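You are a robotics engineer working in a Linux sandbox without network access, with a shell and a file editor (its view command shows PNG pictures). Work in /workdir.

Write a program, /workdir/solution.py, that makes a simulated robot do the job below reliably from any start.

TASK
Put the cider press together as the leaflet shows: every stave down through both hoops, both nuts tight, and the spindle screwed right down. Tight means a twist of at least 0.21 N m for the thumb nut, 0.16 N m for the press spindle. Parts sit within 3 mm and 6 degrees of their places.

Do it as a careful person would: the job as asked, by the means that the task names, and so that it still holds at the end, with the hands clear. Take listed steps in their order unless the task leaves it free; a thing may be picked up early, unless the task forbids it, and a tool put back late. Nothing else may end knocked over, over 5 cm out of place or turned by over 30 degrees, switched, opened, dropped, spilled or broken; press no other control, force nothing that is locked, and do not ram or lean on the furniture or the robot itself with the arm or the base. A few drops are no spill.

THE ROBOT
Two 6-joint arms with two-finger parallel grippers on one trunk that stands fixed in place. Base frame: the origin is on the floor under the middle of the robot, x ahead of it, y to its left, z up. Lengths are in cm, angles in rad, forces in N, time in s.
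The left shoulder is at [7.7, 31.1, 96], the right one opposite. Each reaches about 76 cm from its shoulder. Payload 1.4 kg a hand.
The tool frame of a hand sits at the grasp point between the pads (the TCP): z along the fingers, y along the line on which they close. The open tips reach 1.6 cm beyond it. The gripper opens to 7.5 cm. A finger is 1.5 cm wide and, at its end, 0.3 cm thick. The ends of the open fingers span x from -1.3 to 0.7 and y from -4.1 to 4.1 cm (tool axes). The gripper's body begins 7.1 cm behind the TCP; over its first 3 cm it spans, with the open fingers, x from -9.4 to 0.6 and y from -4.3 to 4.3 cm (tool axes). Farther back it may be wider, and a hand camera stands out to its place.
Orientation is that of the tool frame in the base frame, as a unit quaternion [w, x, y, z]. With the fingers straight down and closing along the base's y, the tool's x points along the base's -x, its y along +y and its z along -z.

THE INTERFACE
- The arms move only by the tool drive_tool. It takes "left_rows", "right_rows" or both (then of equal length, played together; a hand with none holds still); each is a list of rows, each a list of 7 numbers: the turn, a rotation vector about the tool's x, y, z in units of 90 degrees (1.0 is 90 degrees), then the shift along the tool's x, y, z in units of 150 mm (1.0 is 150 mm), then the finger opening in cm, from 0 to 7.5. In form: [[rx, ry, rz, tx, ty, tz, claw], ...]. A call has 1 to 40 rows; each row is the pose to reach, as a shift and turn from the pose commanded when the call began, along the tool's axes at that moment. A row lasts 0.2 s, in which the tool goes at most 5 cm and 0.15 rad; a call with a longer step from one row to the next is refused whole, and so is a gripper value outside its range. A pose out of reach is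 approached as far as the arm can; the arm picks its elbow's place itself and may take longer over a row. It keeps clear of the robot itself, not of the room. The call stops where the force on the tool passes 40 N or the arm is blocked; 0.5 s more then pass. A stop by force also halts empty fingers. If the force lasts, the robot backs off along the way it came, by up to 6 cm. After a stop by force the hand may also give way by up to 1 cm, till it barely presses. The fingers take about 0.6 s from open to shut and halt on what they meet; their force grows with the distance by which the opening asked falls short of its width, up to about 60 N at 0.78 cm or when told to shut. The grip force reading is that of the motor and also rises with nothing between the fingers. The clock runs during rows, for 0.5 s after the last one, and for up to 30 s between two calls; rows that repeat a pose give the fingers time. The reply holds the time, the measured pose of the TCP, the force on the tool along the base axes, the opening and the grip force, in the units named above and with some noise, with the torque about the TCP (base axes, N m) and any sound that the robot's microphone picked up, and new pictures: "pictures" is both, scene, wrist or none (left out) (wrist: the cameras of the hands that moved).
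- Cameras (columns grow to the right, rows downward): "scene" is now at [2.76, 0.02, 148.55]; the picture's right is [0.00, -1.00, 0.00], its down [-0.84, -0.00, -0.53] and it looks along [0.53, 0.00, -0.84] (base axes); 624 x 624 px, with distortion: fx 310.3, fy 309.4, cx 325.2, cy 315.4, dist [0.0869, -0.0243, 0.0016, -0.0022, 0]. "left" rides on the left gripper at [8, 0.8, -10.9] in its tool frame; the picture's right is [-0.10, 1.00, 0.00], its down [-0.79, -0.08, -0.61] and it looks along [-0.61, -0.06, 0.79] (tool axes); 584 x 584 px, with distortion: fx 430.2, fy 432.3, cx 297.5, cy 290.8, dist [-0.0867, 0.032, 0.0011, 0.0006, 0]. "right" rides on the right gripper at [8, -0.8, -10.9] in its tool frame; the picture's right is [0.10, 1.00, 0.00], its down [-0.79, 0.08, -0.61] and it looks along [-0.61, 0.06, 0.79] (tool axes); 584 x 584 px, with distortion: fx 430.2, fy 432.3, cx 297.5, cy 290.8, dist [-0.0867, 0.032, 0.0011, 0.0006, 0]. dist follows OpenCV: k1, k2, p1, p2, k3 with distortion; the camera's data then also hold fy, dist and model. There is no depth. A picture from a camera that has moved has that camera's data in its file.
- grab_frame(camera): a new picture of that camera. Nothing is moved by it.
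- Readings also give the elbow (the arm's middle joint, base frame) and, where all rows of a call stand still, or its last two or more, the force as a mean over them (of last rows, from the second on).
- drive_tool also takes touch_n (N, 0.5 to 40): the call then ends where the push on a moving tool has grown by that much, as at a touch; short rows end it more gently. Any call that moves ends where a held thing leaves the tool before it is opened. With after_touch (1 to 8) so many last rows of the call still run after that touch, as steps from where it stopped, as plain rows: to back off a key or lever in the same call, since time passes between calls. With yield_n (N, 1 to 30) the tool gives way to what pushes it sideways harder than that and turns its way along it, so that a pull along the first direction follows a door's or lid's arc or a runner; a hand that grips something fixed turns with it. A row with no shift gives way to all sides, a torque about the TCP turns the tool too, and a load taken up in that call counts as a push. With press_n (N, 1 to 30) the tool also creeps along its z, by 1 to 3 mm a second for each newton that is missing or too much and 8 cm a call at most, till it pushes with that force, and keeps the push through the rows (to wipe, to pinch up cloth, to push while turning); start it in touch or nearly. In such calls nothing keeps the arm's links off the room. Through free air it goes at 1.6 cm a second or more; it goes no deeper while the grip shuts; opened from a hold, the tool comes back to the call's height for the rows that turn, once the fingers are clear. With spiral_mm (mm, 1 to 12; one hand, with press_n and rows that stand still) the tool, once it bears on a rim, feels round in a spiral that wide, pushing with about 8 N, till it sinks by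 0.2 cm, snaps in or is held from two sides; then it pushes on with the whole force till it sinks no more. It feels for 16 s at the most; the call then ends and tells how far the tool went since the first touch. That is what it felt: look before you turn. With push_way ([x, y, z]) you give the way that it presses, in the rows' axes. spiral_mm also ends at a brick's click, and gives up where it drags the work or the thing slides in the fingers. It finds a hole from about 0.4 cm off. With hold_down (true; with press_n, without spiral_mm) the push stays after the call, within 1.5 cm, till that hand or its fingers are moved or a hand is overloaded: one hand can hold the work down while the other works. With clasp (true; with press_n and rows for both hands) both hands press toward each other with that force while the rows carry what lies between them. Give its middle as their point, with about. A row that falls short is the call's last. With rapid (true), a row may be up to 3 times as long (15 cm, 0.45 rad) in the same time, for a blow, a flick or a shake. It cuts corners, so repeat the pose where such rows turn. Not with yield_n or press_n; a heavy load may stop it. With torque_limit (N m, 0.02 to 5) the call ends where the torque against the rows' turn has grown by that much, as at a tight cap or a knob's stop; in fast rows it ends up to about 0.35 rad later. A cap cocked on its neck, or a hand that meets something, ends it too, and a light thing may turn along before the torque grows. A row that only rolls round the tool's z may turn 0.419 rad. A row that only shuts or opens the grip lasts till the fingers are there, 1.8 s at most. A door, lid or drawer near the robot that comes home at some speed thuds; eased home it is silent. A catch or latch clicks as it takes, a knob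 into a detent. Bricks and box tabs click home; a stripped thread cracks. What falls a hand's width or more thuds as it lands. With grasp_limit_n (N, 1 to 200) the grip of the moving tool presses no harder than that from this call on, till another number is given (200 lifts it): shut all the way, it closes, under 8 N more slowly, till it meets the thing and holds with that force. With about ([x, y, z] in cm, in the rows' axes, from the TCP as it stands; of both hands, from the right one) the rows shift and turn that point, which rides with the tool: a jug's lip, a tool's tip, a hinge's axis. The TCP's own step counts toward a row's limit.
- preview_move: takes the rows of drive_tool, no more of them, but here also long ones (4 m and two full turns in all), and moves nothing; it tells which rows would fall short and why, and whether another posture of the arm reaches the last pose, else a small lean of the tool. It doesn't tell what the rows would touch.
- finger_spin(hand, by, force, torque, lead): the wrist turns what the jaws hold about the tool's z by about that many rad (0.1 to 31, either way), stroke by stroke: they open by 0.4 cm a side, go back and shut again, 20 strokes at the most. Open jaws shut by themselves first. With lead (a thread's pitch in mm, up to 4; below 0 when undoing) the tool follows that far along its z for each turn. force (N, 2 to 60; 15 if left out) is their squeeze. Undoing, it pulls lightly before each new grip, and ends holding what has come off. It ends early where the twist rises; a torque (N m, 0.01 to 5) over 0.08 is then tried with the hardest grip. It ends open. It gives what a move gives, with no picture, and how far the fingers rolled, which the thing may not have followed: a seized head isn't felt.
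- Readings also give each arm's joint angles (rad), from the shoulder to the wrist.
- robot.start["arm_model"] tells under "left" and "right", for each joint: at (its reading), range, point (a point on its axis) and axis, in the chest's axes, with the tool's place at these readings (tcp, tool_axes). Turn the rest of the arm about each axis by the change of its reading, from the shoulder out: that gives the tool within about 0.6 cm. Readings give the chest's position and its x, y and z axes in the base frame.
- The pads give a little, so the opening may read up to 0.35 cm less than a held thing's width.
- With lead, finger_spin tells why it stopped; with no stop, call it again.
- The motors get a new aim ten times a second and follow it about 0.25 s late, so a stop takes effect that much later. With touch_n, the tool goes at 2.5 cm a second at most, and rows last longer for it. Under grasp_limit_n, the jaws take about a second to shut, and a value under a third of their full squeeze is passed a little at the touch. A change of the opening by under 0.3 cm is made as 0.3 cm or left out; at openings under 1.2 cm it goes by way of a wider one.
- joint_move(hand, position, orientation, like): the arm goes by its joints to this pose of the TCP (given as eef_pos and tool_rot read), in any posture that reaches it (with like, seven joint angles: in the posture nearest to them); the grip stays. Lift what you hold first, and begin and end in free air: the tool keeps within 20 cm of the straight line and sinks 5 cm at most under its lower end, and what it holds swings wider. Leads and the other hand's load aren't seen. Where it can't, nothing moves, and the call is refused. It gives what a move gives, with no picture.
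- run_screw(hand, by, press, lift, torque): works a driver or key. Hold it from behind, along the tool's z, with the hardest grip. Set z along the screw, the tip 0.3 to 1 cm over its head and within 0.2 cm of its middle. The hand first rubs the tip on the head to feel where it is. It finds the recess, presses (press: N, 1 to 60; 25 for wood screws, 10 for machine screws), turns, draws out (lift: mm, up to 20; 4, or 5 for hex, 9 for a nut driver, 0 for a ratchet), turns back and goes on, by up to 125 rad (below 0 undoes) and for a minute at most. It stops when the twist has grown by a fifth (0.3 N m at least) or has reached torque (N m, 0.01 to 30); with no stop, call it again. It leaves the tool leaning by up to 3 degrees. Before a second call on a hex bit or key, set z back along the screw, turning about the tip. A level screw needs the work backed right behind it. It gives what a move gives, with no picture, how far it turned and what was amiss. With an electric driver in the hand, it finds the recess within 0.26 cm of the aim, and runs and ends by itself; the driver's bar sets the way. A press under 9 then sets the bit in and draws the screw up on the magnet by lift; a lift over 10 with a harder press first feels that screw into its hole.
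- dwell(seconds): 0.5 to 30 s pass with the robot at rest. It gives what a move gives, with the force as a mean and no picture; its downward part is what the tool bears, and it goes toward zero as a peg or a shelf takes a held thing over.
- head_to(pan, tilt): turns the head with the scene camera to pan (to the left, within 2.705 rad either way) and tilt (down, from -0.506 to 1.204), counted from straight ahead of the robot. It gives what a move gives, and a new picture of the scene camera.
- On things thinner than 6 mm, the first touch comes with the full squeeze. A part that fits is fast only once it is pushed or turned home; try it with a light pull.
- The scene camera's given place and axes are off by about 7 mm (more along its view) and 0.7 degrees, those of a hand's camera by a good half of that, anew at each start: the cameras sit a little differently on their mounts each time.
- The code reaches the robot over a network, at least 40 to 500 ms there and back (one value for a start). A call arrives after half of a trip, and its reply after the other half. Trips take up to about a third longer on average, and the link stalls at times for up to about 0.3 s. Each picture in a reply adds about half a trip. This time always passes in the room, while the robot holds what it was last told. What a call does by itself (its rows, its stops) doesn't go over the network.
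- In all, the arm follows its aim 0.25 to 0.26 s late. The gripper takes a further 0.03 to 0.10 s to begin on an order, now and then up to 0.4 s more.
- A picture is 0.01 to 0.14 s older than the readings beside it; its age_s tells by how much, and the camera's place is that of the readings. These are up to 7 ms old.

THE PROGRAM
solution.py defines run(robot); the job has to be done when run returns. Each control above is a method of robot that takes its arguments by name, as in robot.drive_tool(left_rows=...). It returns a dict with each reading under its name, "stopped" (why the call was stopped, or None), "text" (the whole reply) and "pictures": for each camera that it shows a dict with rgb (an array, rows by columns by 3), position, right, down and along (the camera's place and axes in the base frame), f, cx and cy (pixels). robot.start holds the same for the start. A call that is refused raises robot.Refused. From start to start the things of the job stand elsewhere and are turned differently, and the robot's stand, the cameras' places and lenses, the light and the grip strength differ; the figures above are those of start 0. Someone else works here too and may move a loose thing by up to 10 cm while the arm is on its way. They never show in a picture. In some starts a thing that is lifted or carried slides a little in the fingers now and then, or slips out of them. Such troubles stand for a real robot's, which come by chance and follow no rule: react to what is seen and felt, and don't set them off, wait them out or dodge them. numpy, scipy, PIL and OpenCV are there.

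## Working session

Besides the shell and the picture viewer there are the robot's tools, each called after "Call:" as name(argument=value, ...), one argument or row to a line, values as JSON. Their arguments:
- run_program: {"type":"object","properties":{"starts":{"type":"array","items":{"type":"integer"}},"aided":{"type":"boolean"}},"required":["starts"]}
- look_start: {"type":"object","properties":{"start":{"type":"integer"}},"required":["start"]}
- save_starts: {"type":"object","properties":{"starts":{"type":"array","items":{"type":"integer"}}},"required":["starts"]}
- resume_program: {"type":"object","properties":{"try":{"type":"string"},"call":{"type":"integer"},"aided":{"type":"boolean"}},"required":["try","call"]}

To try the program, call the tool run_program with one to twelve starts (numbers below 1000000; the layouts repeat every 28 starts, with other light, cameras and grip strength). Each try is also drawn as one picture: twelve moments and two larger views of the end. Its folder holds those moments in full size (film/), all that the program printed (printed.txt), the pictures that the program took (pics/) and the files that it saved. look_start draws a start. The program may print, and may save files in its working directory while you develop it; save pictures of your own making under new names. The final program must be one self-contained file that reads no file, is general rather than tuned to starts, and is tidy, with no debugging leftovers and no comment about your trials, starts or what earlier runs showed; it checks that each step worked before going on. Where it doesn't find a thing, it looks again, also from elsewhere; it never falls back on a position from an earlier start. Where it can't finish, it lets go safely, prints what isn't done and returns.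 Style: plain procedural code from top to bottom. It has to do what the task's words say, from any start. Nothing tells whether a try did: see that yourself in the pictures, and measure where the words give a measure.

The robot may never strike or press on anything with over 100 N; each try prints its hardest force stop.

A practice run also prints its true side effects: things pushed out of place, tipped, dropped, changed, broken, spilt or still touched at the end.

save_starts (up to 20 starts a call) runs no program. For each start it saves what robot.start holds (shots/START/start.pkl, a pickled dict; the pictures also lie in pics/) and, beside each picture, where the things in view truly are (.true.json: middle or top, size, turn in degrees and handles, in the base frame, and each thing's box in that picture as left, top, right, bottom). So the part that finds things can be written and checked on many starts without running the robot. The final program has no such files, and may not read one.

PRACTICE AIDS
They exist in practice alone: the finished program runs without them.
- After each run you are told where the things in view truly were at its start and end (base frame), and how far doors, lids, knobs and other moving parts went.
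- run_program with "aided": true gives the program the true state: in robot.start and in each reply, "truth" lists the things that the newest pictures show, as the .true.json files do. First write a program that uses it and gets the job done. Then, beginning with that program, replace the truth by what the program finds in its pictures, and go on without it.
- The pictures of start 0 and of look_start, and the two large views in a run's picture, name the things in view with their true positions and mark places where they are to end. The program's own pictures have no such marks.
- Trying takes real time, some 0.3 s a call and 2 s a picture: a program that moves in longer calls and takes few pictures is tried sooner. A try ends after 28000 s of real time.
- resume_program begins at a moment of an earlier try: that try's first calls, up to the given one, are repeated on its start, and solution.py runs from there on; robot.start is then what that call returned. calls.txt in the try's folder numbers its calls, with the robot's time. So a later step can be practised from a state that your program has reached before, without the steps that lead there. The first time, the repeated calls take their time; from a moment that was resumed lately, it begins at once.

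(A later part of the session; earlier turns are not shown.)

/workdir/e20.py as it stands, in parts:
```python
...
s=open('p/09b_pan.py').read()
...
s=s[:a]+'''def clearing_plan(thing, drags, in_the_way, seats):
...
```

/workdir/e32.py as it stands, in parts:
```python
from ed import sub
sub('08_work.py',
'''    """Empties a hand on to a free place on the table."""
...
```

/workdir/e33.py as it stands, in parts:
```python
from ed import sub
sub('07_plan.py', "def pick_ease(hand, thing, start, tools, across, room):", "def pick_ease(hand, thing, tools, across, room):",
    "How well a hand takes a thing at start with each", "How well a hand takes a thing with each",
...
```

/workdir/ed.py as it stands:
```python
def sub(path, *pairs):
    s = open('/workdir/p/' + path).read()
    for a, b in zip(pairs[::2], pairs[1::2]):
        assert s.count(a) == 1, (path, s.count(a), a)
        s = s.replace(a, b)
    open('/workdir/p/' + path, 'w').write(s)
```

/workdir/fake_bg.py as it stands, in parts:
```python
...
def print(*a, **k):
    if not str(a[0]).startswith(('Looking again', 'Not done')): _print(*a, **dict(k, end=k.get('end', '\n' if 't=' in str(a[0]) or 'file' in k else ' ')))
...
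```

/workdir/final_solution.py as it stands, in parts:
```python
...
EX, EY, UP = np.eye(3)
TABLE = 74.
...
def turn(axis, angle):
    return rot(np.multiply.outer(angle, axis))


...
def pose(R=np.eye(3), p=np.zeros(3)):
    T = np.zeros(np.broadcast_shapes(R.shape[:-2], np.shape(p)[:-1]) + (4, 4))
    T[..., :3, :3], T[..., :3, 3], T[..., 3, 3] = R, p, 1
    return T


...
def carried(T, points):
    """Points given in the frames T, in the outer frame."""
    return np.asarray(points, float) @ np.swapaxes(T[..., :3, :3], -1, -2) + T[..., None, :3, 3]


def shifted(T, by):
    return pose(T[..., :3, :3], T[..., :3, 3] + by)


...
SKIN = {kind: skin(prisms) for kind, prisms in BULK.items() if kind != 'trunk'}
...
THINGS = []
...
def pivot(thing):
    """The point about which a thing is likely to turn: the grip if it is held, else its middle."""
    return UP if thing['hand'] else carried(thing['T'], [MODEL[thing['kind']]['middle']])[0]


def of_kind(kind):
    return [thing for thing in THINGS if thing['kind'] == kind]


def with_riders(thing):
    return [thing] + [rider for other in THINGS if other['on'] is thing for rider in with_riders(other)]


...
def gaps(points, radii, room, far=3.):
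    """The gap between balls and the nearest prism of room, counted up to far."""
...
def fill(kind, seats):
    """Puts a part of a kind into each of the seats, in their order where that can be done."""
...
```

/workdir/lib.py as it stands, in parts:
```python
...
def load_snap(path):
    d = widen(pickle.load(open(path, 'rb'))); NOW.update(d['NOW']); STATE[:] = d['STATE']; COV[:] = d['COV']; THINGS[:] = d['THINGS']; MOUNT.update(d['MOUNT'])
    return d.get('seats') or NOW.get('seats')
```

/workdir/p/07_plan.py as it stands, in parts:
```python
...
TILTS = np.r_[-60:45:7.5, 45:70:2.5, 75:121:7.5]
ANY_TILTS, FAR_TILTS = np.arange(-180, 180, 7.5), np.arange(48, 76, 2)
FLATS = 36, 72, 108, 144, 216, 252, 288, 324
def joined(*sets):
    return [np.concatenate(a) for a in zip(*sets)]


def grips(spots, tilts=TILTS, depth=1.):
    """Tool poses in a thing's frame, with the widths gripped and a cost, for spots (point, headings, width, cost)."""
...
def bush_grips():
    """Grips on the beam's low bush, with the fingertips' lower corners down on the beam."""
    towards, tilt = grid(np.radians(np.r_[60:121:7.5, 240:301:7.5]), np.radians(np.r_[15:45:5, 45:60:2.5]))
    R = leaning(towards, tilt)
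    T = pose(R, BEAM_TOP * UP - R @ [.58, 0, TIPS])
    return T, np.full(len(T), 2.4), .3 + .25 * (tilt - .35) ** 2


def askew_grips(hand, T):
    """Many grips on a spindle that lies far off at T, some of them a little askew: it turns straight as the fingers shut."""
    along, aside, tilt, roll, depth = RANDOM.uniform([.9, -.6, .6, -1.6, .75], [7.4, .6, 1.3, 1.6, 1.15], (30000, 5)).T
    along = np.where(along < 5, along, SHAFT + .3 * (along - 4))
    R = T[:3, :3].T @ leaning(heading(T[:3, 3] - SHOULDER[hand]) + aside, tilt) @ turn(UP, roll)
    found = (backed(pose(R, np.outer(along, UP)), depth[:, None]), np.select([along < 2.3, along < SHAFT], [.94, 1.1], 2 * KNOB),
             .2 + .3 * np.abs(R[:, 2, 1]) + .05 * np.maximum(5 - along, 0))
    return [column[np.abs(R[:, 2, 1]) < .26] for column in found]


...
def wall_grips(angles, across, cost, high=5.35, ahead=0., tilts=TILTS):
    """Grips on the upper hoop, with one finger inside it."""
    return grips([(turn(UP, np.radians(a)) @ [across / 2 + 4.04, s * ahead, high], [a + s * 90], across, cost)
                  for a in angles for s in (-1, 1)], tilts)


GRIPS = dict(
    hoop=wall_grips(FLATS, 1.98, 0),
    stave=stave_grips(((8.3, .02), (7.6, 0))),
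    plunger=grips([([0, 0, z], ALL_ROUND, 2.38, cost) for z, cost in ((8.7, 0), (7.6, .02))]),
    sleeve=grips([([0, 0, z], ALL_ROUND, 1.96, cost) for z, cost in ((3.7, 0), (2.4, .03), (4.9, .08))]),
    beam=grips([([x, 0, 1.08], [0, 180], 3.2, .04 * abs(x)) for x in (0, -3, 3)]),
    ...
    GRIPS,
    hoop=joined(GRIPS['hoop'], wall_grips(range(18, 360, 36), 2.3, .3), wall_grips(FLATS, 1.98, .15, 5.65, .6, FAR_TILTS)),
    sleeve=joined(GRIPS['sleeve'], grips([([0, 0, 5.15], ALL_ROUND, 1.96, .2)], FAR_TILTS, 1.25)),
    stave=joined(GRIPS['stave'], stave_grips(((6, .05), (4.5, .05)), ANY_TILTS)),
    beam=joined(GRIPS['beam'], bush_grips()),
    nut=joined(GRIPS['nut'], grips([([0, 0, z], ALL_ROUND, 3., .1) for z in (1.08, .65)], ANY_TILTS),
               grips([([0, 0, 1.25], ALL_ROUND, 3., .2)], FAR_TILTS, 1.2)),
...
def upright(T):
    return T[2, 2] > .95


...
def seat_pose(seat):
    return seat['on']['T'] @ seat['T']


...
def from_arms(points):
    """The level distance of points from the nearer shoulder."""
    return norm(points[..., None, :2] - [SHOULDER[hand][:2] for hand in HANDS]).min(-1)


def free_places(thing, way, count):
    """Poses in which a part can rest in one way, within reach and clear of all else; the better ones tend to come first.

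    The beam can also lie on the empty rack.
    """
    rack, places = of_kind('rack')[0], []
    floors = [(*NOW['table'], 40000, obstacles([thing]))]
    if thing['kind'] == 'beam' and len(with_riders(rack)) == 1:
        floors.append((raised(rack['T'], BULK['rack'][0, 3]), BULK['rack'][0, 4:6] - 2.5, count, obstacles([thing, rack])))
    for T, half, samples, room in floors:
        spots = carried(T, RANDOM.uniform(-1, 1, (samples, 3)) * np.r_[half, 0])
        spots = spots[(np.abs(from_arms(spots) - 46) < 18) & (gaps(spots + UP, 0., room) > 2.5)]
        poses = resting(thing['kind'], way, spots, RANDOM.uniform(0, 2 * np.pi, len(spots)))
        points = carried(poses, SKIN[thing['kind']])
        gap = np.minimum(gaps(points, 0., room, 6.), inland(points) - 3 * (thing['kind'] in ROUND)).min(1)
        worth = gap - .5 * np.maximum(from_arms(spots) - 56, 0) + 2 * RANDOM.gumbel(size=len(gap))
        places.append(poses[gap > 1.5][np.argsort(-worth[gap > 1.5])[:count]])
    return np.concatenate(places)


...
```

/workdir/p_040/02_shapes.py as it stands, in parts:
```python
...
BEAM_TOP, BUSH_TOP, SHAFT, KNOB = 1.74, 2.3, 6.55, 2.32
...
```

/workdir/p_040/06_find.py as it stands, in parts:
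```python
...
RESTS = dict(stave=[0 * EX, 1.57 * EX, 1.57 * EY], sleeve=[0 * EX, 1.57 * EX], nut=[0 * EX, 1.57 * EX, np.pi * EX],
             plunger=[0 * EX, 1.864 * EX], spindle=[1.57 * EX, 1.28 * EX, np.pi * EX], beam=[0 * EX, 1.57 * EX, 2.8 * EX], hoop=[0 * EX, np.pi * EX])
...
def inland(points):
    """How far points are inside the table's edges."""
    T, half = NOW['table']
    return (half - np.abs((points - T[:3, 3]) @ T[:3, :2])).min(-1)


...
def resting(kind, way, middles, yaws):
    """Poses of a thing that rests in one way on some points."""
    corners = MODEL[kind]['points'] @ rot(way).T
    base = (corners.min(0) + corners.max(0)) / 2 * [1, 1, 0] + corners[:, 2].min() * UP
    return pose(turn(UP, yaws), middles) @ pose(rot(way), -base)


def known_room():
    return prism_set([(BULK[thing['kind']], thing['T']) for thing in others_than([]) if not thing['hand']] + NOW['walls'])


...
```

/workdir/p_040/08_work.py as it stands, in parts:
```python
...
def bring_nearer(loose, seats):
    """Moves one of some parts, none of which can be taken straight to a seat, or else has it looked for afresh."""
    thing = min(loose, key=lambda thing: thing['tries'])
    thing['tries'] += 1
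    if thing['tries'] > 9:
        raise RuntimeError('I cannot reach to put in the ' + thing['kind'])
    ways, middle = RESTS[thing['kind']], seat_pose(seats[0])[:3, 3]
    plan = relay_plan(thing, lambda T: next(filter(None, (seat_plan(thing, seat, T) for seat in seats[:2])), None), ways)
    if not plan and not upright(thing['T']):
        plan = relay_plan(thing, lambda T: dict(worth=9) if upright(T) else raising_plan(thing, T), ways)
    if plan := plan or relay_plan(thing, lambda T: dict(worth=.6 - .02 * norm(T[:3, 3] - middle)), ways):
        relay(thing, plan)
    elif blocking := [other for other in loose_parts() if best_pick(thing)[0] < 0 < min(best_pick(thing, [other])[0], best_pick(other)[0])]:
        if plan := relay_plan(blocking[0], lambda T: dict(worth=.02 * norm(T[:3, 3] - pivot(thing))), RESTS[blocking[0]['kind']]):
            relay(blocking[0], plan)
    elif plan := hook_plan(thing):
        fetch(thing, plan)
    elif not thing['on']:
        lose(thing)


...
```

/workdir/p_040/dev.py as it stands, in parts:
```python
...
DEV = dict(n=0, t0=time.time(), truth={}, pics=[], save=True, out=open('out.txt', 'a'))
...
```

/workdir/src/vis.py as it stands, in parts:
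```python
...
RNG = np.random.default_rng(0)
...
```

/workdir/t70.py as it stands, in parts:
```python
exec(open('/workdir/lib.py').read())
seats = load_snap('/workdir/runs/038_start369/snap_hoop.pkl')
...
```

View /workdir/v/b.png

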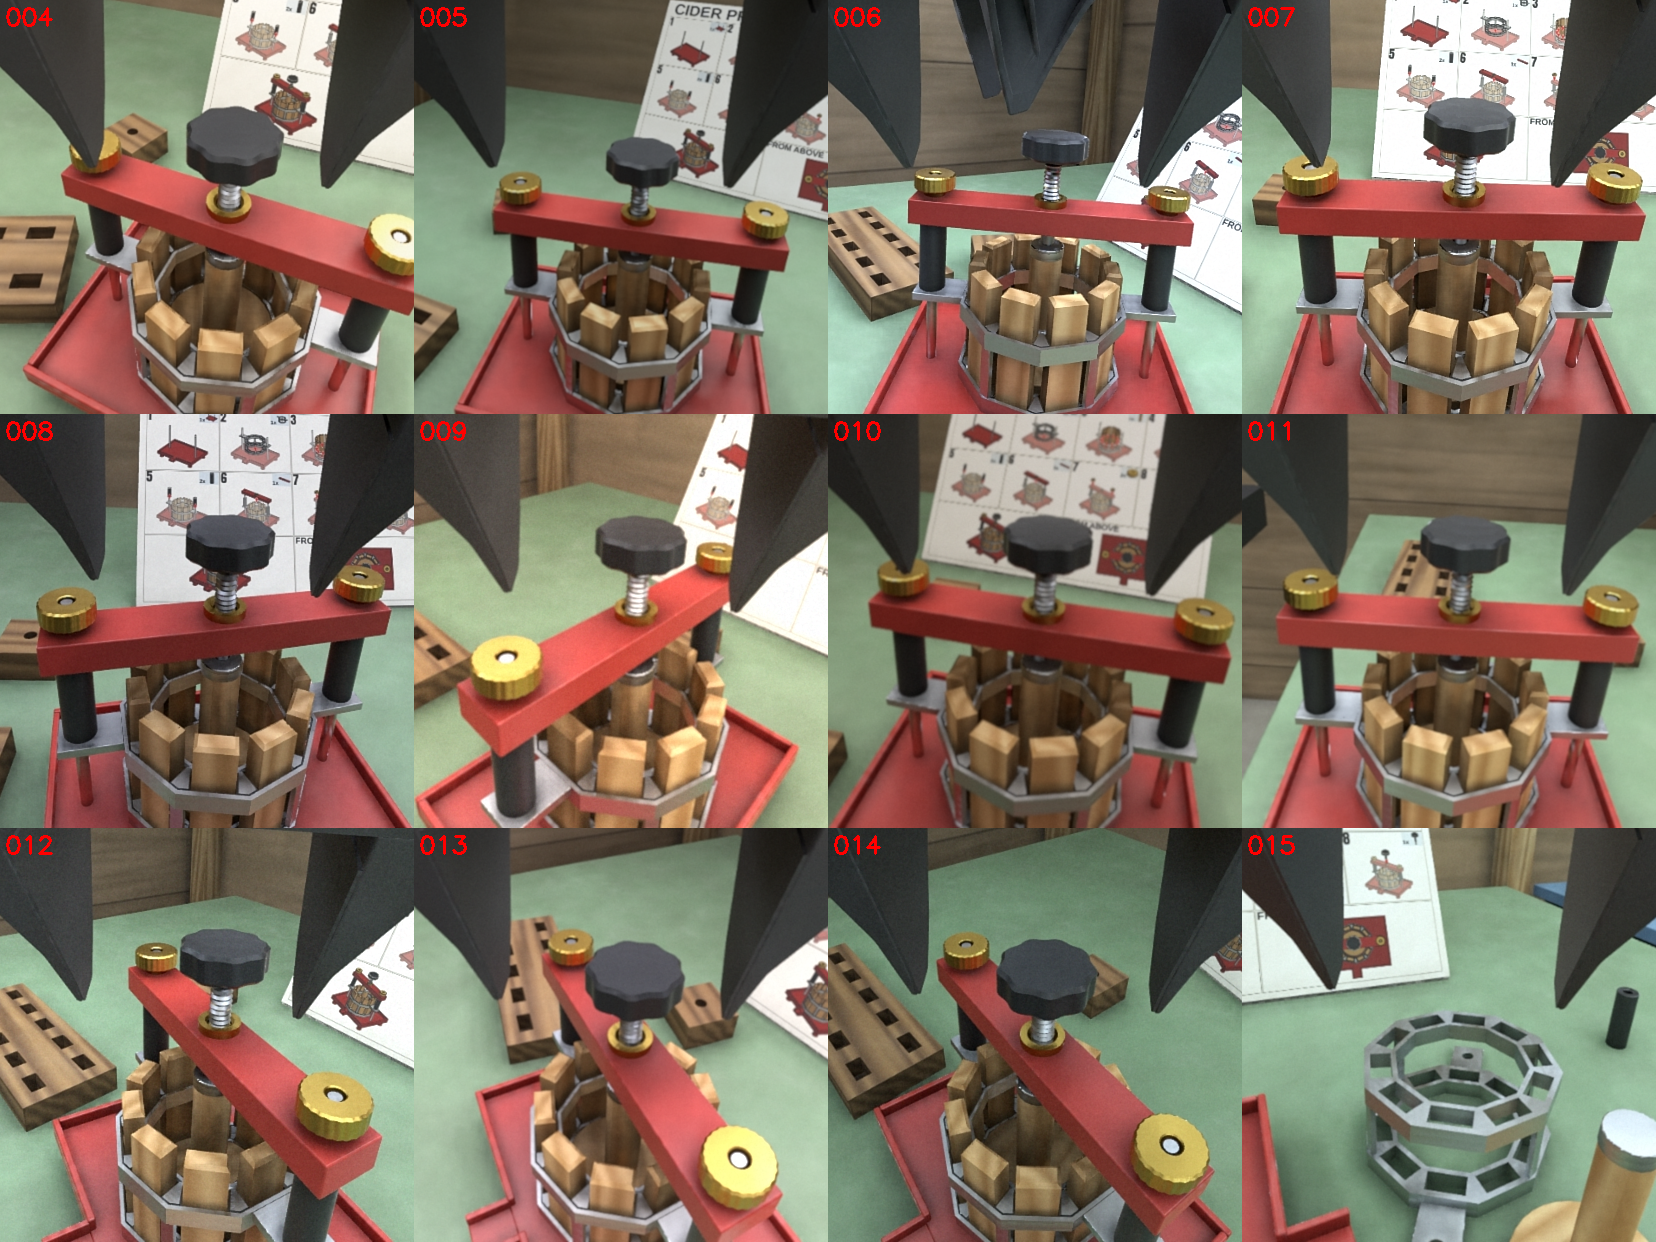

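View /workdir/runs/041_start1015/film.png

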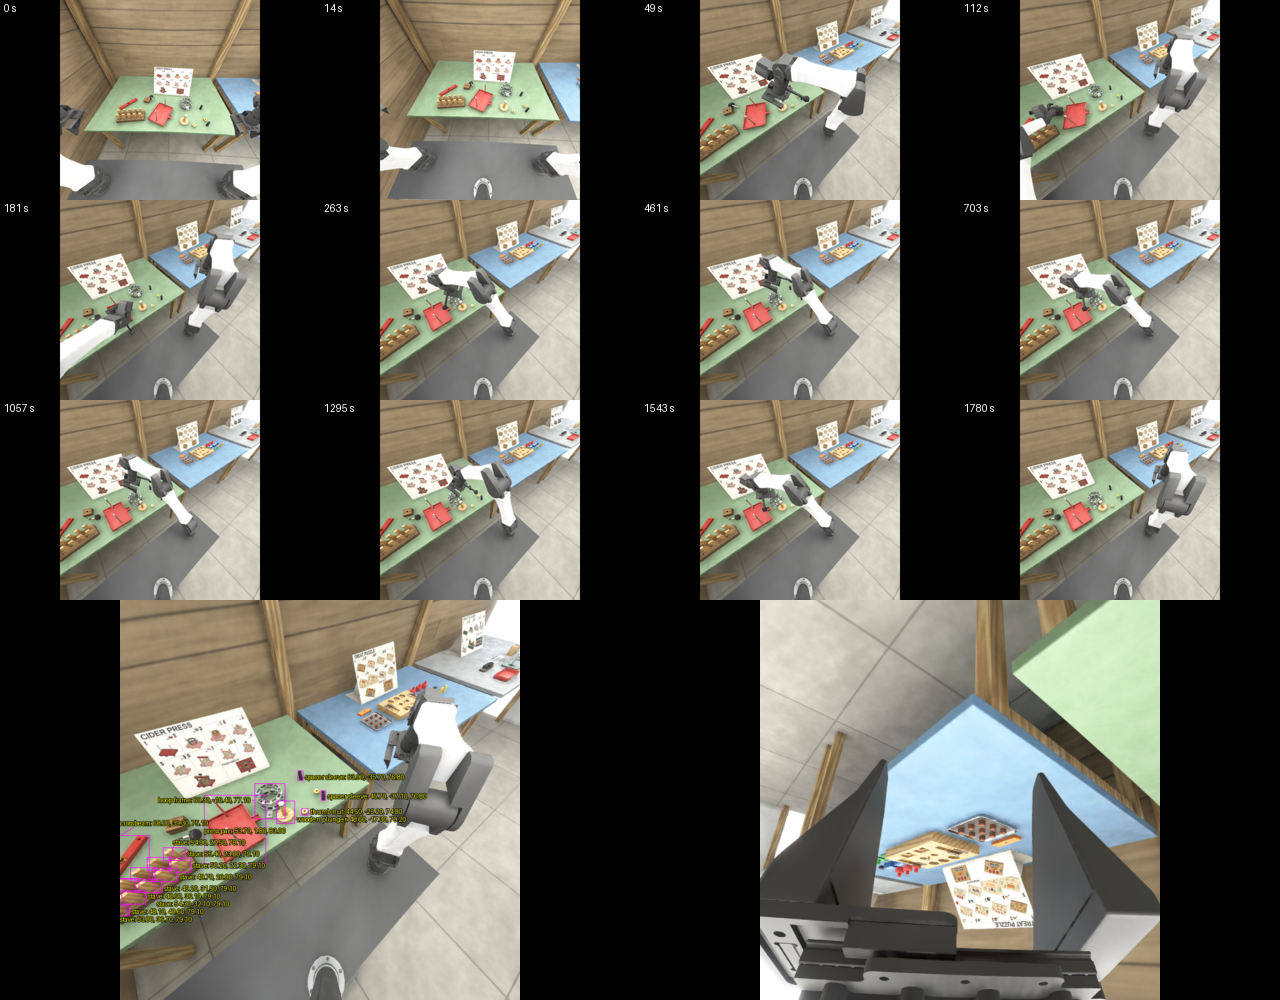

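```bash
cd /workdir && grep -n "^RESTS" -B1 -A16 p/06_find.py | cut -c1-190; grep -n "^MASS\|^ROUND\|^CRISP" p/02_shapes.py | cut -c1-200; sed -n '/^BULK/,/^def /p' p/02_shapes.py | cut -c1-190 | head -24; sed -n '/^def guesses/,$p' p/06_find.py
```

```text
12-# The ways in which things can rest: turns from upright.
13:RESTS = dict(stave=[0 * EX, 1.57 * EX, 1.57 * EY], sleeve=[0 * EX, 1.57 * EX], nut=[0 * EX, 1.57 * EX, np.pi * EX],
14-             plunger=[0 * EX, 1.864 * EX], spindle=[1.57 * EX, 1.28 * EX, np.pi * EX], beam=[0 * EX, 1.57 * EX, 2.8 * EX], hoop=[0 * EX, np.pi * EX])
15-
16-
17-def balance(cam, points, colour):
18-    """Takes out a camera's colour cast from now on, by points that are mostly of a known colour."""
19-    xy = flat(camera_pose(cam), points)
20-    xy = xy[(np.abs(xy) < .95 * cam['size'] / cam['f'] / 2).all(1)]
21-    if cam['name'] != 'scene':
22-        xy = xy[cast(stage(MOUNT[cam['name']], hand_bodies(cam['name'], np.eye(4))), xy)[1] < 0]
23-    if len(xy) > 200:
24-        columns, rows = np.clip(to_pixel(cam, xy), 0, cam['size'] - 1).astype(int).T
25-        gains = np.median(np.array(colour) / (cv2.blur(cam['rgb'], (3, 3))[rows, columns] + 3), 0)
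26-        NOW['gains'][cam['name']] = NOW['gains'][cam['name']] * (gains / gains[1]).astype(np.float32)
27-
28-
29-def add_colours(cam):
117:ROUND = ('plunger', 'sleeve', 'nut', 'spindle')
119:CRISP = dict(spindle=.55, hoop=.8, nut=.85, pan=1.15)
120:MASS = dict(hoop=.4, stave=.02, plunger=.1, sleeve=.03, beam=.3, nut=.06, spindle=.06)
BULK = {kind: np.array([[*p, 0, 0][:7] + [p[7] if len(p) > 7 else 99] for p in prisms], float) for kind, prisms in dict(
    pan=[(0, 0, 0, FLOOR, 11, 8), (0, 0, FLOOR, 4, 11, 8, 0, .4), (0, -9.4, 2.4, 3.8, 1.5, 1.4),
         (-ROD, 0, FLOOR, ROD_TOP, 0, 0, .4), (ROD, 0, FLOOR, ROD_TOP, 0, 0, .4)],
    hoop=[(0, 0, 0, HOOP_TOP, 0, 0, 6.15, 2.05), (-7.9, 0, 5.6, HOOP_TOP, 1.9, 1.3), (7.9, 0, 5.6, HOOP_TOP, 1.9, 1.3)],
    stave=[(0, 0, 0, 9, 1.15, .6)],
    rack=[(0, 0, 0, 2.75, 12, 4.8)],
    plunger=[(0, 0, 0, 1.5, 0, 0, 3.9), (0, 0, 1.5, 10.5, 0, 0, 1.2)],
    sleeve=[(0, 0, 0, 5.6, 0, 0, 1)],
    nut=[(0, 0, 0, 1.6, 0, 0, 1.5)],
    beam=[(0, 0, 0, BEAM_TOP - .2, 10, 1.6), (0, 0, 1, BUSH_TOP, 0, 0, 1.2)],
    spindle=[(0, 0, 0, SHAFT, 0, 0, .6), (0, 0, SHAFT, SHAFT + 1.56, 0, 0, KNOB)],
    block=[(0, 0, 0, 3.3, 3, 3)],
    leaflet=[((x + 15) / 2, 0, 0, top, (15 - x) / 2, 21) for x, top in ((0, .6), (.45, 9), (5, 18), (10, 26))],
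    press=[(0, 0, 0, 4, 11, 8), (0, 0, 4, 12, 0, 0, 6.2), (0, 0, 4, 18.4, 10, 1.6)],
    trunk=[(5, 0, 0, 87, 12.5, 44), (-2.5, 0, 0, 160, 0, 0, 4.5), (6, -30, 86, 103, 0, 0, 7), (6, 30, 86, 103, 0, 0, 7)]).items()}


def skin(prisms, step=1.5):
def guesses(cams, kind, bodies, ways, spots):
    """The likeliest poses of a thing, which with all that is on it is made up of bodies."""
    solids = [(carried(T, corners), paint, area) for m, T in bodies for corners, paint, area in zip(m['corners'], m['paint'], m['areas'])]
    share = np.array([area * (paint not in (GREEN, HOLE)) for _, paint, area in solids])
    drawn_from = [solids[i] for i in np.searchsorted(np.cumsum(share) / share.sum(), np.arange(.005, 1, .01))]
    inner = np.array([RANDOM.dirichlet([1, 1, 1]) @ RANDOM.permutation(corners)[:3] for corners, _, _ in drawn_from])
    paints = np.array([paint for _, paint, _ in drawn_from])
    found = []
    for way in ways:
        points = carried(resting(kind, way, spots, 0.), inner[::2])
        backing = np.mean([np.maximum(cam['signs'][paints[::2], *pixels(cam, points)], 0).mean(1) for cam in cams], 0)
        near = spots[np.argsort(-backing)[:min(np.sum(backing > .08), 4000 // len(ways))]]
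        yaws = [0.] if kind in ROUND and abs(rot(way)[2, 2]) > .99 else np.radians(np.arange(0, 360, 10))
        poses = np.array([resting(kind, way, near, yaw) for yaw in yaws])
        score = np.zeros(poses.shape[:2])
        for cam in cams:
            for i, some in enumerate(poses):
                rows, columns = pixels(cam, carried(some, inner))
                area = rows.var(1) * columns.var(1) - ((rows * columns).mean(1) - rows.mean(1) * columns.mean(1)) ** 2
                score[i] += cam['signs'][paints, rows, columns].mean(1) * (np.abs(area) ** .25 * norm(near - cam['T'][:3, 3])) ** .7
        for _ in range(10 * (len(near) > 0)):
            i, j = np.unravel_index(score.argmax(), score.shape)
            found.append((score[i, j], poses[i, j]))
            score[np.ix_(np.abs(wrapped(np.subtract(yaws, yaws[i]))) < .6, norm(near - near[j]) < 3)] = -1
    found.sort(key=lambda item: -item[0])
    return [T for score, T in found[:12] if score > .5 * found[0][0]]


def framed(cam, kind, T):
    """Tells whether nearly all of a thing lies inside a picture."""
    uv = to_pixel(cam, flat(cam['T'], carried(T, SKIN[kind])))
    return ((uv > 8) & (uv < cam['size'] - 8)).all(1).mean() > (.3 if kind == 'leaflet' else .9)


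def fit_guess(thing, own, cams, any_way, start, on, propped):
    """Fits a thing that is made up of the bodies own to pictures, from a guessed pose. Tells how well it fits, and if it can be there."""
    kind, rest, bodies = thing['kind'], bodies_of(others_than([])), [(m, start @ T) for m, T in own]
    middle, leeway = carried(start, [MODEL[kind]['middle']])[0], spread(.6, .12, *((.6, .12) if propped else (.1, .01)))
    L = np.vstack([np.zeros((6 * len(cams), 6))] + [twist_at(middle, T[:3, 3]) @ np.sqrt(leeway) for _, T in bodies])
    u, _, points, worth = match(cams, bodies, lambda cam, T: rest, L)
    T = twisted(start, L[6 * len(cams):][:6] @ u)
    likes = [likeness(cam, [(m, T @ D) for m, D in own]) for cam in cams if framed(cam, kind, T)]
    like, edges = np.mean(likes or [0]), points @ worth / max(points.sum(), 1)
    # In its holder a part stands out too little by its colour, so its edges have to do.
    like = max(like, edges - .15) if on and like > -.1 else like
    outside = carried(T, SKIN[kind])
    gap = gaps(outside, 0., known_room()).min()
    possible = not any_way or on or gap > -.8 and outside[:, 2].min() > TABLE - .6 and (gap < .8 or not propped)
    trace_spot(kind, T, like, edges, propped, gap, possible)
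    return dict(score=like + edges - .1 * propped - .1 * (T[2, 2] < -.5), good=possible and min(like, edges) > .2, T=T, on=on, propped=propped)


def round_the_knob(T):
    """The poses in which the spindle may lie with its knob where it is at T."""
    knob = carried(T, [(SHAFT + .78) * UP])
    floor = knob * [1, 1, 0] + floor_under(knob) * UP
    poses = np.concatenate([resting('spindle', way, floor, np.radians(np.arange(0, 360, 20))) for way in RESTS['spindle'][:2]])
    return shifted(poses, (knob - carried(poses, [(SHAFT + .78) * UP])[:, 0]) * [1, 1, 0])


def spot(thing, cams, any_way):
    """Searches pictures for a lost thing with all that is on it, and tells whether it was found.

    With any_way a part may have fallen over, or lean on something.
    """
    kind, group = thing['kind'], with_riders(thing)
    own = [(MODEL[other['kind']], inv(thing['T']) @ other['T']) for other in group]
    for cam in cams:
        cam['signs'] = evidence(cam)
    trace_views(thing, cams, any_way)
    ways = RESTS.get(kind, [0 * EX])[:None if any_way else 1]
    starts = [(T, None, False) for T in guesses(cams, kind, own, ways, landing_spots(kind, False))]
    starts += [(raised(block['T'], .55), block, False) for block in of_kind('block') if kind == 'spindle' and not block['lost']]
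    starts += [(*thing['was'], False)] if thing['was'] else []
    if any_way and kind in MASS:
        leans = [rotvec(turn(axis, angle) @ rot(way)) for way in ways for axis in (EX, EY) for angle in (-.6, -.25, .25, .6)]
        starts += [(T, None, True) for T in guesses(cams, kind, own, ways + leans, landing_spots(kind, True))]
        starts += [(*thing['was'], True)] if thing['was'] else []
    found = sorted((fit_guess(thing, own, cams, any_way, *start) for start in starts), key=lambda fit: -fit['score'])
    if kind == 'spindle' and len(cams) > 1 and found and found[0]['score'] > .4:
        # The knob shows far better than the shaft, which is therefore tried in all directions.
        found += [fit_guess(thing, own, cams, any_way, T, None, False) for T in round_the_knob(found[0]['T'])]
    best = max((fit for fit in found if fit['good']), key=lambda fit: fit['score'], default=dict(score=0))
    if best['score'] <= .55:
        return False
    for other, (_, D) in zip(group, own):
        if other is not thing:
            settle_thing(other, best['T'] @ D, spread(.06, .01, .02), other['on'])
        elif best['propped']:
            settle_thing(thing, best['T'], spread(.5, .08), best['on'])
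        else:
            settle_thing(thing, best['T'], spread(.06, .01) if best['on'] else spread(1.5, .05, .1 * any_way, .03 * any_way), best['on'])
    if norm(twist_to(cams[-1]['T'], camera_pose(cams[-1]))) < .5:
        see(cams[-1:], [], group + others_than(group))
    thing['checked'] = cams[-1]['name'] != 'scene'
    return True


def review(cam):
    """Checks what is believed against a fresh picture, and makes that picture ready to be searched."""
    known = [thing for thing in others_than([]) if not thing['hand']]
    fitted = known and see([cam], [(known, .25)])
    for base in known if cam['name'] != 'scene' else []:
        group = with_riders(base)
        if not base['on'] and base['kind'] != 'leaflet' and sum(thing['points'] for thing in group) >= 30 and not fits(group, .3):
            if see_anew([cam], [(base, spread(.8, .1, 0, 0))], [(group, .4)]):
                trace('moved', base['kind'])
                fitted = see([cam], [(known, .25)])
    for thing in known if fitted and cam['name'] != 'scene' else []:
        if not thing['lost'] and framed(cam, thing['kind'], thing['T']) and norm(thing['T'][:3, 3] - cam['T'][:3, 3]) < 60:
            thing['checked'] |= thing['points'] >= 20 and thing['worth'] > .3
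            if thing['points'] >= 30 and thing['worth'] < (.08 if thing['on'] else .2) and not thing['seat'] and thing['kind'] != 'leaflet':
                trace('refuted', thing['kind'], thing['worth'], thing['points'])
                lose(thing)
    add_colours(cam)
    return cam
```

```bash
cd /workdir && cat fake.py | cut -c1-220; sed -n '/^MODEL/,/^CRISP/p' p/02_shapes.py | cut -c1-190
```

```text
# kinematic stand-in for the robot: no pictures, perfect tracking. usage: python fake.py layouts...
import os, sys, glob
os.chdir('/workdir/f')
exec(''.join(open(f).read() for f in sorted(glob.glob('/workdir/p/0*.py'))) + open('/workdir/p/dev.py').read() + open('/workdir/map.py').read())
SLIP = float(os.environ.get('SLIP', 0)); SEED = int(os.environ.get('SEED', 0))
class Refused(Exception): pass
class Fake:
    Refused = Refused
    def __init__(self, k):
        self.start = pickle.load(open(f'/workdir/shots/{k}/start.pkl', 'rb')); self.r = dict(self.start); self.t = 0
        self.T = {h: pose(Rotation.from_quat(np.roll(self.start[h + '_tool_rot'], -1)).as_matrix(), self.start[h + '_eef_pos']) for h in HANDS}
    def drive_tool(self, **k):
        r = dict(self.r); r['stopped'] = None; f = 3 if k.get('rapid') else 1
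        for h in HANDS:
            rows = np.array(k.get(h + '_rows', []))
            if not len(rows): continue
            assert len(rows) <= 40 and 0 <= rows[0, 6] <= 7.5
            D = np.concatenate([np.eye(4)[None], pose(rot(rows[:, :3] * np.pi / 2), rows[:, 3:6] * 15)])
            assert norm(np.diff(D[:, :3, 3], axis=0)).max() <= 5 * f and norm(rotvec(D[1:, :3, :3] @ np.swapaxes(D[:-1, :3, :3], 1, 2))).max() <= .15 * f
            T = self.T[h] @ D; s = slack(inverse(h, T[1:])).min()
            if s < -.01: trace('FAKE out of reach', h, s, sys._getframe(3).f_code.co_name, sys._getframe(4).f_code.co_name)
            slip = held(h) and sys._getframe(3).f_code.co_name == 'travel' and RNG.random() < SLIP
            if slip: T = T[:RNG.integers(2, len(T) + 1)]; held(h)['fell'] = True; r['stopped'] = 'left the tool'
            self.T[h] = T[-1]; r[h + '_eef_pos'] = T[-1, :3, 3]; r[h + '_tool_rot'] = np.roll(Rotation.from_matrix(T[-1, :3, :3]).as_quat(), 1)
            r[h + '_gripper_width'] = rows[-1, 6] if rows[-1, 6] > 0 else (DEV.get('across', 0) - .1) * (not slip); n = len(rows)
            r[h + '_ft_torque'] = [0, 0, .5 * (k.get('grasp_limit_n', 0) > 20)]
        self.t += .2 * n + .7; r['time_s'] = self.t; self.r = r; return r
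    def grab_frame(self, camera): self.t += .3; return self.start
def see(cams, teams, company=()):
    group = [t for team, _ in [*teams, (company, 0)] for t in team]
    for t in group: t.update(worth=.6, points=50)
    return True
def review(cam): return cam
def scan(towards): return dict(name='scene')
def spot(thing, cams, any_way):
    if thing.pop('fell', False):
        ways = RESTS[thing['kind']]; room = known_room()
        for k in range(3000):
            p = pivot(thing) * [1, 1, 0] + RNG.normal(0, 3 + k / 200, 3) * [1, 1, 0]; p[2] = floor_under(p[None])[0]
            T = resting(thing['kind'], ways[RNG.integers(len(ways)) * (thing['kind'] != 'hoop')], p, RNG.uniform(0, 6.3)); P = carried(T, SKIN[thing['kind']])
            if gaps(P, 0., room).min() > -.1 and inland(P).min() > 0: break
        thing['T'] = T; trace('FELL', thing['kind'], T[:3, 3], 'tilt', np.degrees(np.arccos(T[2, 2])), 'gap', gaps(P + UP, 0., room).min())
    elif thing['was']: thing['on'] = thing['was'][1]
    for t in with_riders(thing): t['lost'] = False
    return True
_print = print
def print(*a, **k):
    if not str(a[0]).startswith(('Looking again', 'Not done')): _print(*a, **dict(k, end=k.get('end', '\n' if 't=' in str(a[0]) or 'file' in k else ' ')))
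def snapshot(tag):
    DEV['seats'] = NOW['seats'] or DEV.get('seats')
    trace('STAGE', tag, 'cpu %.0f' % (time.process_time() - DEV['cpu']))
    if tag == os.environ.get('UNTIL'): raise KeyboardInterrupt('until')
    if tag in ('survey', 'pan', 'end'): DEV['maps'].append(draw_map(THINGS, NOW['table'])[:300, 45:465].copy())
def snap(name): DEV['snaps'] += 1; return dict(name=name, T=tool(name) @ MOUNT[name])
_grasp, _screw, _drag, _let_go = grasp, screw, drag, let_go
MOVE = float(os.environ.get('MOVE', 0))
def grasp(thing, plan):
    DEV['across'] = plan['across']
    if not thing['on'] and thing['kind'] in MASS and not DEV.get('moved') and RNG.random() < MOVE:
        room = prism_set([(BULK[t['kind']], t['T']) for t in others_than([thing]) if not t['hand']])
        for k in range(100):
            T = shifted(thing['T'], turn(UP, RNG.uniform(0, 6.3))[:, 0] * RNG.uniform(5, 10)); P = carried(T, SKIN[thing['kind']])
            if gaps(P, 0., room).min() > 1 and inland(P).min() > 2 and from_arms(T[:3, 3]) < max(68, from_arms(thing['T'][:3, 3])):
                trace('MOVED', thing['kind'], thing['T'][:3, 3], T[:3, 3]); thing['T'] = T; DEV['moved'] = True; return False
    return _grasp(thing, plan)
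def drag(rod, way):
    _drag(rod, way); pan = of_kind('pan')[0]
    if SEED:
        T = swung(shifted(pan['T'], RNG.normal(0, .35, 3) * [1, 1, 0]), carried(pan['T'], [rod * EX])[0], RNG.normal(0, .07))
        if pan_gaps(T, [t for t in others_than([pan]) if not t['on']]).min() > 0: pan['T'] = T
def let_go(hand, T, cov, on=None):
    thing = held(hand); _let_go(hand, T, cov, on)
    if SEED and not on: thing['T'] = swung(shifted(T, RNG.normal(0, .12, 3) * [1, 1, 0]), T[:3, 3], RNG.normal(0, .03))
def screw(thing, tighten): DEV['across'] = THREAD[thing['kind']]['across']; return _screw(thing, tighten)
def survey():
    TH, NOW['table'], NOW['walls'] = pickle.load(open(f'/workdir/d/things{K}.pkl', 'rb')); THINGS[:] = TH
    for i, t in enumerate(THINGS): t.setdefault('was', None); t['tries'] = 0; t['at'] = len(STATE) + 6 * i + np.arange(6)
    THINGS[:] = [t for t in THINGS if not t['lost']]
    if SEED:
        for h in HANDS:
            z = RNG.normal(0, [.055, .03, .04]); STATE[AT[h][ZEROS[3:]]] = z; STATE[AT[h][SHIFT]] += np.array([[24.6, 0, 0], [0, 9, -5], [-3.2, 0, 0]]) @ z + RNG.normal(0, .3, 3)
        common = RNG.normal(0, .6, 3)
        for t in THINGS:
            if not t['on']:
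                d = (common + RNG.normal(0, .15, 3)) * [1, 1, 0]
                for r in with_riders(t): r['T'] = shifted(r['T'], d)
    T, (deep, wide) = NOW['table']; sh = carried(inv(T), list(SHOULDER.values()))[:, 1]
    NOW['walls'] = [(np.array([[x, y, -TABLE, 100, a, b, 0, 99] for x, y, a, b in [(deep + 15, 0, 10, 150)] + [(0, s * max(wide + 15, (s * sh).max() + 55), 150, 10) for s in (-1, 1)]]), T)]
    park()
for K in map(int, sys.argv[1:]):
    DEV.update(n=0, moved=False, snaps=0, out=open(f'fake{K}_{SEED}.txt', 'w'), cpu=time.process_time(), maps=[])
    print(K, SEED, end=' '); RNG = np.random.default_rng(K + 100 * SEED); RANDOM = np.random.default_rng(SEED)
    try: run(Fake(K))
    except Exception: import traceback; traceback.print_exc()
    L = open(f'fake{K}_{SEED}.txt').read()
    print('   t=%.0f calls=%d pics=%d cpu=%.0f' % (NOW['reply']['time_s'], DEV['n'], DEV['snaps'], time.process_time() - DEV['cpu']), 'awk %.1f' % awkwardness(of_kind('pan')[0]['T']), 'drags', L.count('DRAG '), 'fetch', 
    pickle.dump(dict(n=0, NOW={k: v for k, v in NOW.items() if k != 'robot'}, STATE=STATE, COV=COV, THINGS=THINGS, MOUNT=MOUNT, seats=DEV.get('seats')), open(f'end{K}_{SEED}.pkl', 'wb'))
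    im = np.hstack((DEV['maps'] * 3)[:3]); cv2.putText(im, str(K), (5, 25), 0, .8, (0, 0, 0), 2); cv2.imwrite(f'/workdir/v/fake{K}.png', im)
MODEL = {kind: model(solids) for kind, solids in dict(
    pan=pan_solids(),
    hoop=hoop_solids(),
    stave=[(box(-1.15, 1.15, -.6, .6, .2, 8.8) + box(-.95, .95, -.4, .4, 0, 9), WOOD)],
    rack=[(box(-12, 12, -4.8, 4.8, 0, 2.75), BROWN)],
    plunger=[(tube(3.9, 0, 1.5, n=32), WOOD), (tube(1.19, 1.5, 9.6), WOOD), (tube(1.19, 9.6, 10.5), STEEL)],
    sleeve=[(tube(.98, 0, 5.6), BLACK), (bore(.5, 5.6), HOLE), (bore(.5, .005), HOLE)],
    nut=[(lathe([(1.49, .6), (1.49, 1.52), (1.42, 1.6)], n=24), BRASS), (tube(.78, 0, .6), BRASS), (bore(.46, 1.6), HOLE)],
    beam=[(box(-10, 10, -1.6, 1.6, 0, BEAM_TOP), RED), (tube(1.2, BEAM_TOP, BUSH_TOP), BRASS), (bore(.8, BUSH_TOP), HOLE),
          (bore(.49, BEAM_TOP, -ROD), HOLE), (bore(.49, BEAM_TOP, ROD), HOLE)],
    spindle=[(lathe([(.37, 0), (.47, .1), (.47, 2.3)], n=16), STEEL), (tube(.58, 2.3, SHAFT, n=16), STEEL),
             (tube(KNOB - .03, SHAFT + .03, SHAFT + 1.53, n=24), BLACK)],
    block=[(box(-3, 3, -3, 3, 0, 3.3), BROWN), (bore(.66, 3.3), HOLE)],
    leaflet=[(np.array(box(0, .3, -20.8, 20.8, 0, 29.4)) @ turn(EY, .515).T, WHITE)],
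    trunk=[(box(-8, 17.5, -44, 44, 70, 86), BLACK)] + [(tube(6.5, 86, 101, 6, y, 8), BLACK) for y in (-30, 30)],
    wrist=[(box(-9.5, -2.9, -3, 3, -3, 3), BLACK), (box(-6, 3.3, -3.3, 3.3, -10.7, -3), BLACK)],
    link=[(box(-3.6, 3.6, -3.4, 3.4, -2, 26), WHITE)]).items()}
FINGER = {s: model(finger_solids(s)) for s in (-1, 1)}
KNUCKLE = {s: model([(box(-7, .7, 0, s * 2.3, -6.8, -4.2), BLACK)]) for s in (-1, 1)}
PALM = model([(box(-9.4, .8, -5.5, 5.5, -8.6, -5.9), BLACK), (tube(2.9, -19, -8.6, -4.4, n=10), BLACK)])
RIG = {hand: model(rig_solids(SIDE[hand])) for hand in HANDS}
ROUND = ('plunger', 'sleeve', 'nut', 'spindle')
# How well a thing that is in its place fits its outline, compared with the others.
CRISP = dict(spindle=.55, hoop=.8, nut=.85, pan=1.15)
```

```bash
cd /workdir && cat > t73.py <<'EOF'
# ideal recovery test: python t73.py kind way_index n
exec(open('/workdir/lib.py').read())
DEV['out'] = open(os.devnull, 'w')
kind, w, n = sys.argv[1], int(sys.argv[2]), int(sys.argv[3])
before = dict(hoop='pan', stave='hoop', plunger='stave', sleeve='plunger', beam='sleeve', nut='beam', spindle='tight')[kind]
runs = [203, 369, 381, 385, 209, 335, 388, 389, 404, 408, 396, 391]
log = []
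def relay(thing, plan):
    log.append('%s%s>%d' % (thing['kind'][:2], plan['hand'][0], np.degrees(np.arccos(np.clip(plan['goal'][2, 2], -1, 1))))); thing.update(T=plan['goal'], on=None); return True
def fetch(thing, plan): log.append('fetch'); thing['T'] = shifted(thing['T'], plan['way'])
def seat_part(thing, plan, seat): log.append('SEAT'); raise KeyboardInterrupt
def search(*a): pass
def lose(thing): log.append('-')
out = []
for i in range(n):
    seats = load_snap('/workdir/runs/039_start%d/snap_%s.pkl' % (runs[i % 12], before)); RNG = np.random.default_rng(i); log.clear()
    thing = next(t for t in of_kind(kind) if not t['seat']); old = pivot(thing); thing.update(lost=True, on=None, was=None); room = known_room()
    for k in range(5000):
        p = (old + RNG.uniform(0, .6) * (of_kind('pan')[0]['T'][:3, 3] - old)) * [1, 1, 0] + RNG.normal(0, 3, 3) * [1, 1, 0]; p[2] = TABLE
        T = resting(kind, RESTS[kind][w], p, RNG.uniform(0, 6.3)); P = carried(T, SKIN[kind])
        if gaps(P, 0., room).min() > 0 and inland(P).min() > 0: break
    thing.update(T=T, lost=False); t0 = time.process_time()
    for t in THINGS: t['tries'] = 0
    for other in of_kind(kind):
        if other is not thing and not other['seat']: other['seat'] = {}; other['seat'] = dict(on=None)
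    try: fill(kind, seats[kind][:1])
    except KeyboardInterrupt: pass
    except RuntimeError as e: log.append('FAIL')
    out.append('%d[%.0f] %s (%.0fs)' % (runs[i % 12], from_arms(T[:3, 3]), ' '.join(log).replace('- ', '-'), time.process_time() - t0))
print(kind, w, ' | '.join(out))
EOF
cat > e34.py <<'EOF'
from ed import sub
sub('06_find.py', """beam=[0 * EX, 1.57 * EX, 2.8 * EX], hoop=[0 * EX, np.pi * EX])""", """beam=[0 * EX, 1.57 * EX, 2.8 * EX],
             hoop=[0 * EX, 1.494 * EX + .485 * EY, 1.494 * EX - .485 * EY, np.pi * EX])""")
sub('07_plan.py', """    hoop=joined(GRIPS['hoop'], wall_grips(range(18, 360, 36), 2.3, .3), wall_grips(FLATS, 1.98, .15, 5.65, .6, FAR_TILTS)),
""", """    hoop=joined(GRIPS['hoop'], wall_grips(range(18, 360, 36), 2.3, .3), wall_grips(FLATS, 1.98, .15, 5.65, .6, FAR_TILTS),
                wall_grips(range(0, 360, 36), 1.98, .1, .85, 0., 180 + TILTS)),
""", """Grips on the upper hoop, with one finger inside it.""", """Grips on a hoop, with one finger inside it.""")
EOF
python e34.py; export OMP_NUM_THREADS=1; (timeout 560 python t73.py hoop 3 6 & timeout 560 python t73.py hoop 1 6; wait)
```

```text
hoop 3 203[59] hor>89 SEAT (11s) | 369[51] hor>89 SEAT (13s) | 381[55] hor>89 SEAT (12s) | 385[59] hor>89 SEAT (9s) | 209[53] hor>89 SEAT (14s) | 335[57] hor>89 SEAT (15s)
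hoop 1 203[65] hol>0 SEAT (4s) | 369[48] hor>89 hor>0 SEAT (48s) | 381[59] hor>0 SEAT (6s) | 385[55] plr>0 hor>89 hor>89 SEAT (66s) | 209[54] SEAT (0s) | 335[53] SEAT (0s)
```

```bash
cd /workdir && export OMP_NUM_THREADS=1; printf '%s\n' "plunger 1 6" "beam 1 6" "beam 2 6" "spindle 2 6" "spindle 1 6" "nut 1 6" "nut 2 6" "sleeve 1 6" "stave 1 6" "stave 2 6" "hoop 2 6" | timeout 570 xargs -P 2 -I{} bash -c 'python t73.py {}' | cut -c1-420
```

```text
plunger 1 203[56] SEAT (0s) | 369[34] SEAT (0s) | 381[45] plr>0 SEAT (9s) | 385[57] plr>0 SEAT (8s) | 209[35] pll>0 SEAT (8s) | 335[44] plr>0 SEAT (9s)
beam 1 203[59] ---------FAIL (22s) | 369[56] ---------FAIL (24s) | 381[59] ---------FAIL (27s) | 385[60] ---------FAIL (21s) | 209[51] ---------FAIL (76s) | 335[60] fetch --------FAIL (31s)
beam 2 203[58] ---------FAIL (21s) | 369[57] ---------FAIL (27s) | 381[63] ---------FAIL (22s) | 385[60] ---------FAIL (20s) | 209[50] ---------FAIL (66s) | 335[54] ---------FAIL (66s)
spindle 2 203[50] spl>89 SEAT (8s) | 369[52] spr>89 SEAT (13s) | 381[60] spr>89 SEAT (18s) | 385[63] spl>89 SEAT (18s) | 209[43] spr>89 SEAT (13s) | 335[60] spr>89 SEAT (21s)
spindle 1 203[58] SEAT (0s) | 369[50] spl>89 SEAT (16s) | 381[66] spl>89 SEAT (23s) | 385[60] SEAT (0s) | 209[47] SEAT (0s) | 335[59] SEAT (0s)
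nut 1 203[48] SEAT (0s) | 369[41] SEAT (0s) | 381[43] SEAT (0s) | 385[49] SEAT (0s) | 209[46] nur>89 SEAT (16s) | 335[41] SEAT (0s)
sleeve 1 203[48] SEAT (1s) | 369[38] SEAT (1s) | 381[45] SEAT (0s) | 385[38] SEAT (0s) | 209[42] SEAT (1s) | 335[38] SEAT (1s)
nut 2 203[47] nur>89 SEAT (10s) | 369[42] nur>89 SEAT (9s) | 381[42] nur>89 SEAT (7s) | 385[49] nur>89 SEAT (10s) | 209[45] nur>89 SEAT (8s) | 335[41] nur>89 SEAT (10s)
```

```bash
cd /workdir && grep -n "BEAM_TOP, BUSH_TOP\b.*=" p/02_shapes.py | head -2; cat > e35.py <<'EOF'
from ed import sub
sub('06_find.py', """spindle=[1.57 * EX, 1.28 * EX, np.pi * EX], beam=[0 * EX, 1.57 * EX, 2.8 * EX],
             hoop=""", """spindle=[1.57 * EX, 1.28 * EX, np.pi * EX],
             beam=[0 * EX, 1.571 * EX, np.pi * EX, 1.571 * EY], hoop=""")
sub('07_plan.py', """    beam=joined(GRIPS['beam'], bush_grips()),
""", """    beam=joined(GRIPS['beam'], bush_grips(), fallen_beam_grips(np.pi, 3.2), *[fallen_beam_grips(s * np.pi / 2, BEAM_TOP) for s in (-1, 1)]),
""", """def askew_grips(hand, T):
""", """def fallen_beam_grips(roll, across):
    \"\"\"Grips on a beam that has rolled over, by which it can be stood on its end.\"\"\"
    T, across, cost = grips([([x, 0, 0], [0, 180], across, .04 * abs(x)) for x in (-6, -3, 3, 6)], TILTS[np.abs(TILTS) < 70])
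    return pose(turn(EX, roll), BEAM_TOP / 2 * UP) @ T, across, cost


def askew_grips(hand, T):
""", """    if thing['kind'] == 'beam' and len(with_riders(rack)) == 1:
""", """    if thing['kind'] == 'beam' and not way.any() and len(with_riders(rack)) == 1:
""")
sub('08_work.py', """    ways, middle = RESTS[thing['kind']], seat_pose(seats[0])[:3, 3]
""", """    ways, middle = RESTS[thing['kind']][:1 if upright(thing['T']) else None], seat_pose(seats[0])[:3, 3]
""")
EOF
python e35.py; export OMP_NUM_THREADS=1; printf '%s\n' "beam 1 8" "beam 2 8" | timeout 570 xargs -P 2 -I{} bash -c 'python t73.py {}' | cut -c1-620
```

```text
10:BEAM_TOP, BUSH_TOP, SHAFT, KNOB = 1.74, 2.3, 6.55, 2.32
beam 2 203[58] bel>90 SEAT (11s) | 369[57] bel>90 SEAT (15s) | 381[62] -bel>90 SEAT (13s) | 385[60] bel>90 bel>0 SEAT (50s) | 209[50] bel>90 SEAT (18s) | 335[55] bel>90 SEAT (13s) | 388[56] bel>90 SEAT (15s) | 389[58] fetch bel>90 SEAT (17s)
beam 1 203[59] bel>90 SEAT (12s) | 369[56] bel>90 SEAT (16s) | 381[59] ---------FAIL (31s) | 385[60] bel>90 SEAT (12s) | 209[51] bel>90 ber>0 SEAT (38s) | 335[60] bel>90 bel>0 SEAT (28s) | 388[54] bel>90 SEAT (15s) | 389[57] bel>90 bel>0 SEAT (25s)
```

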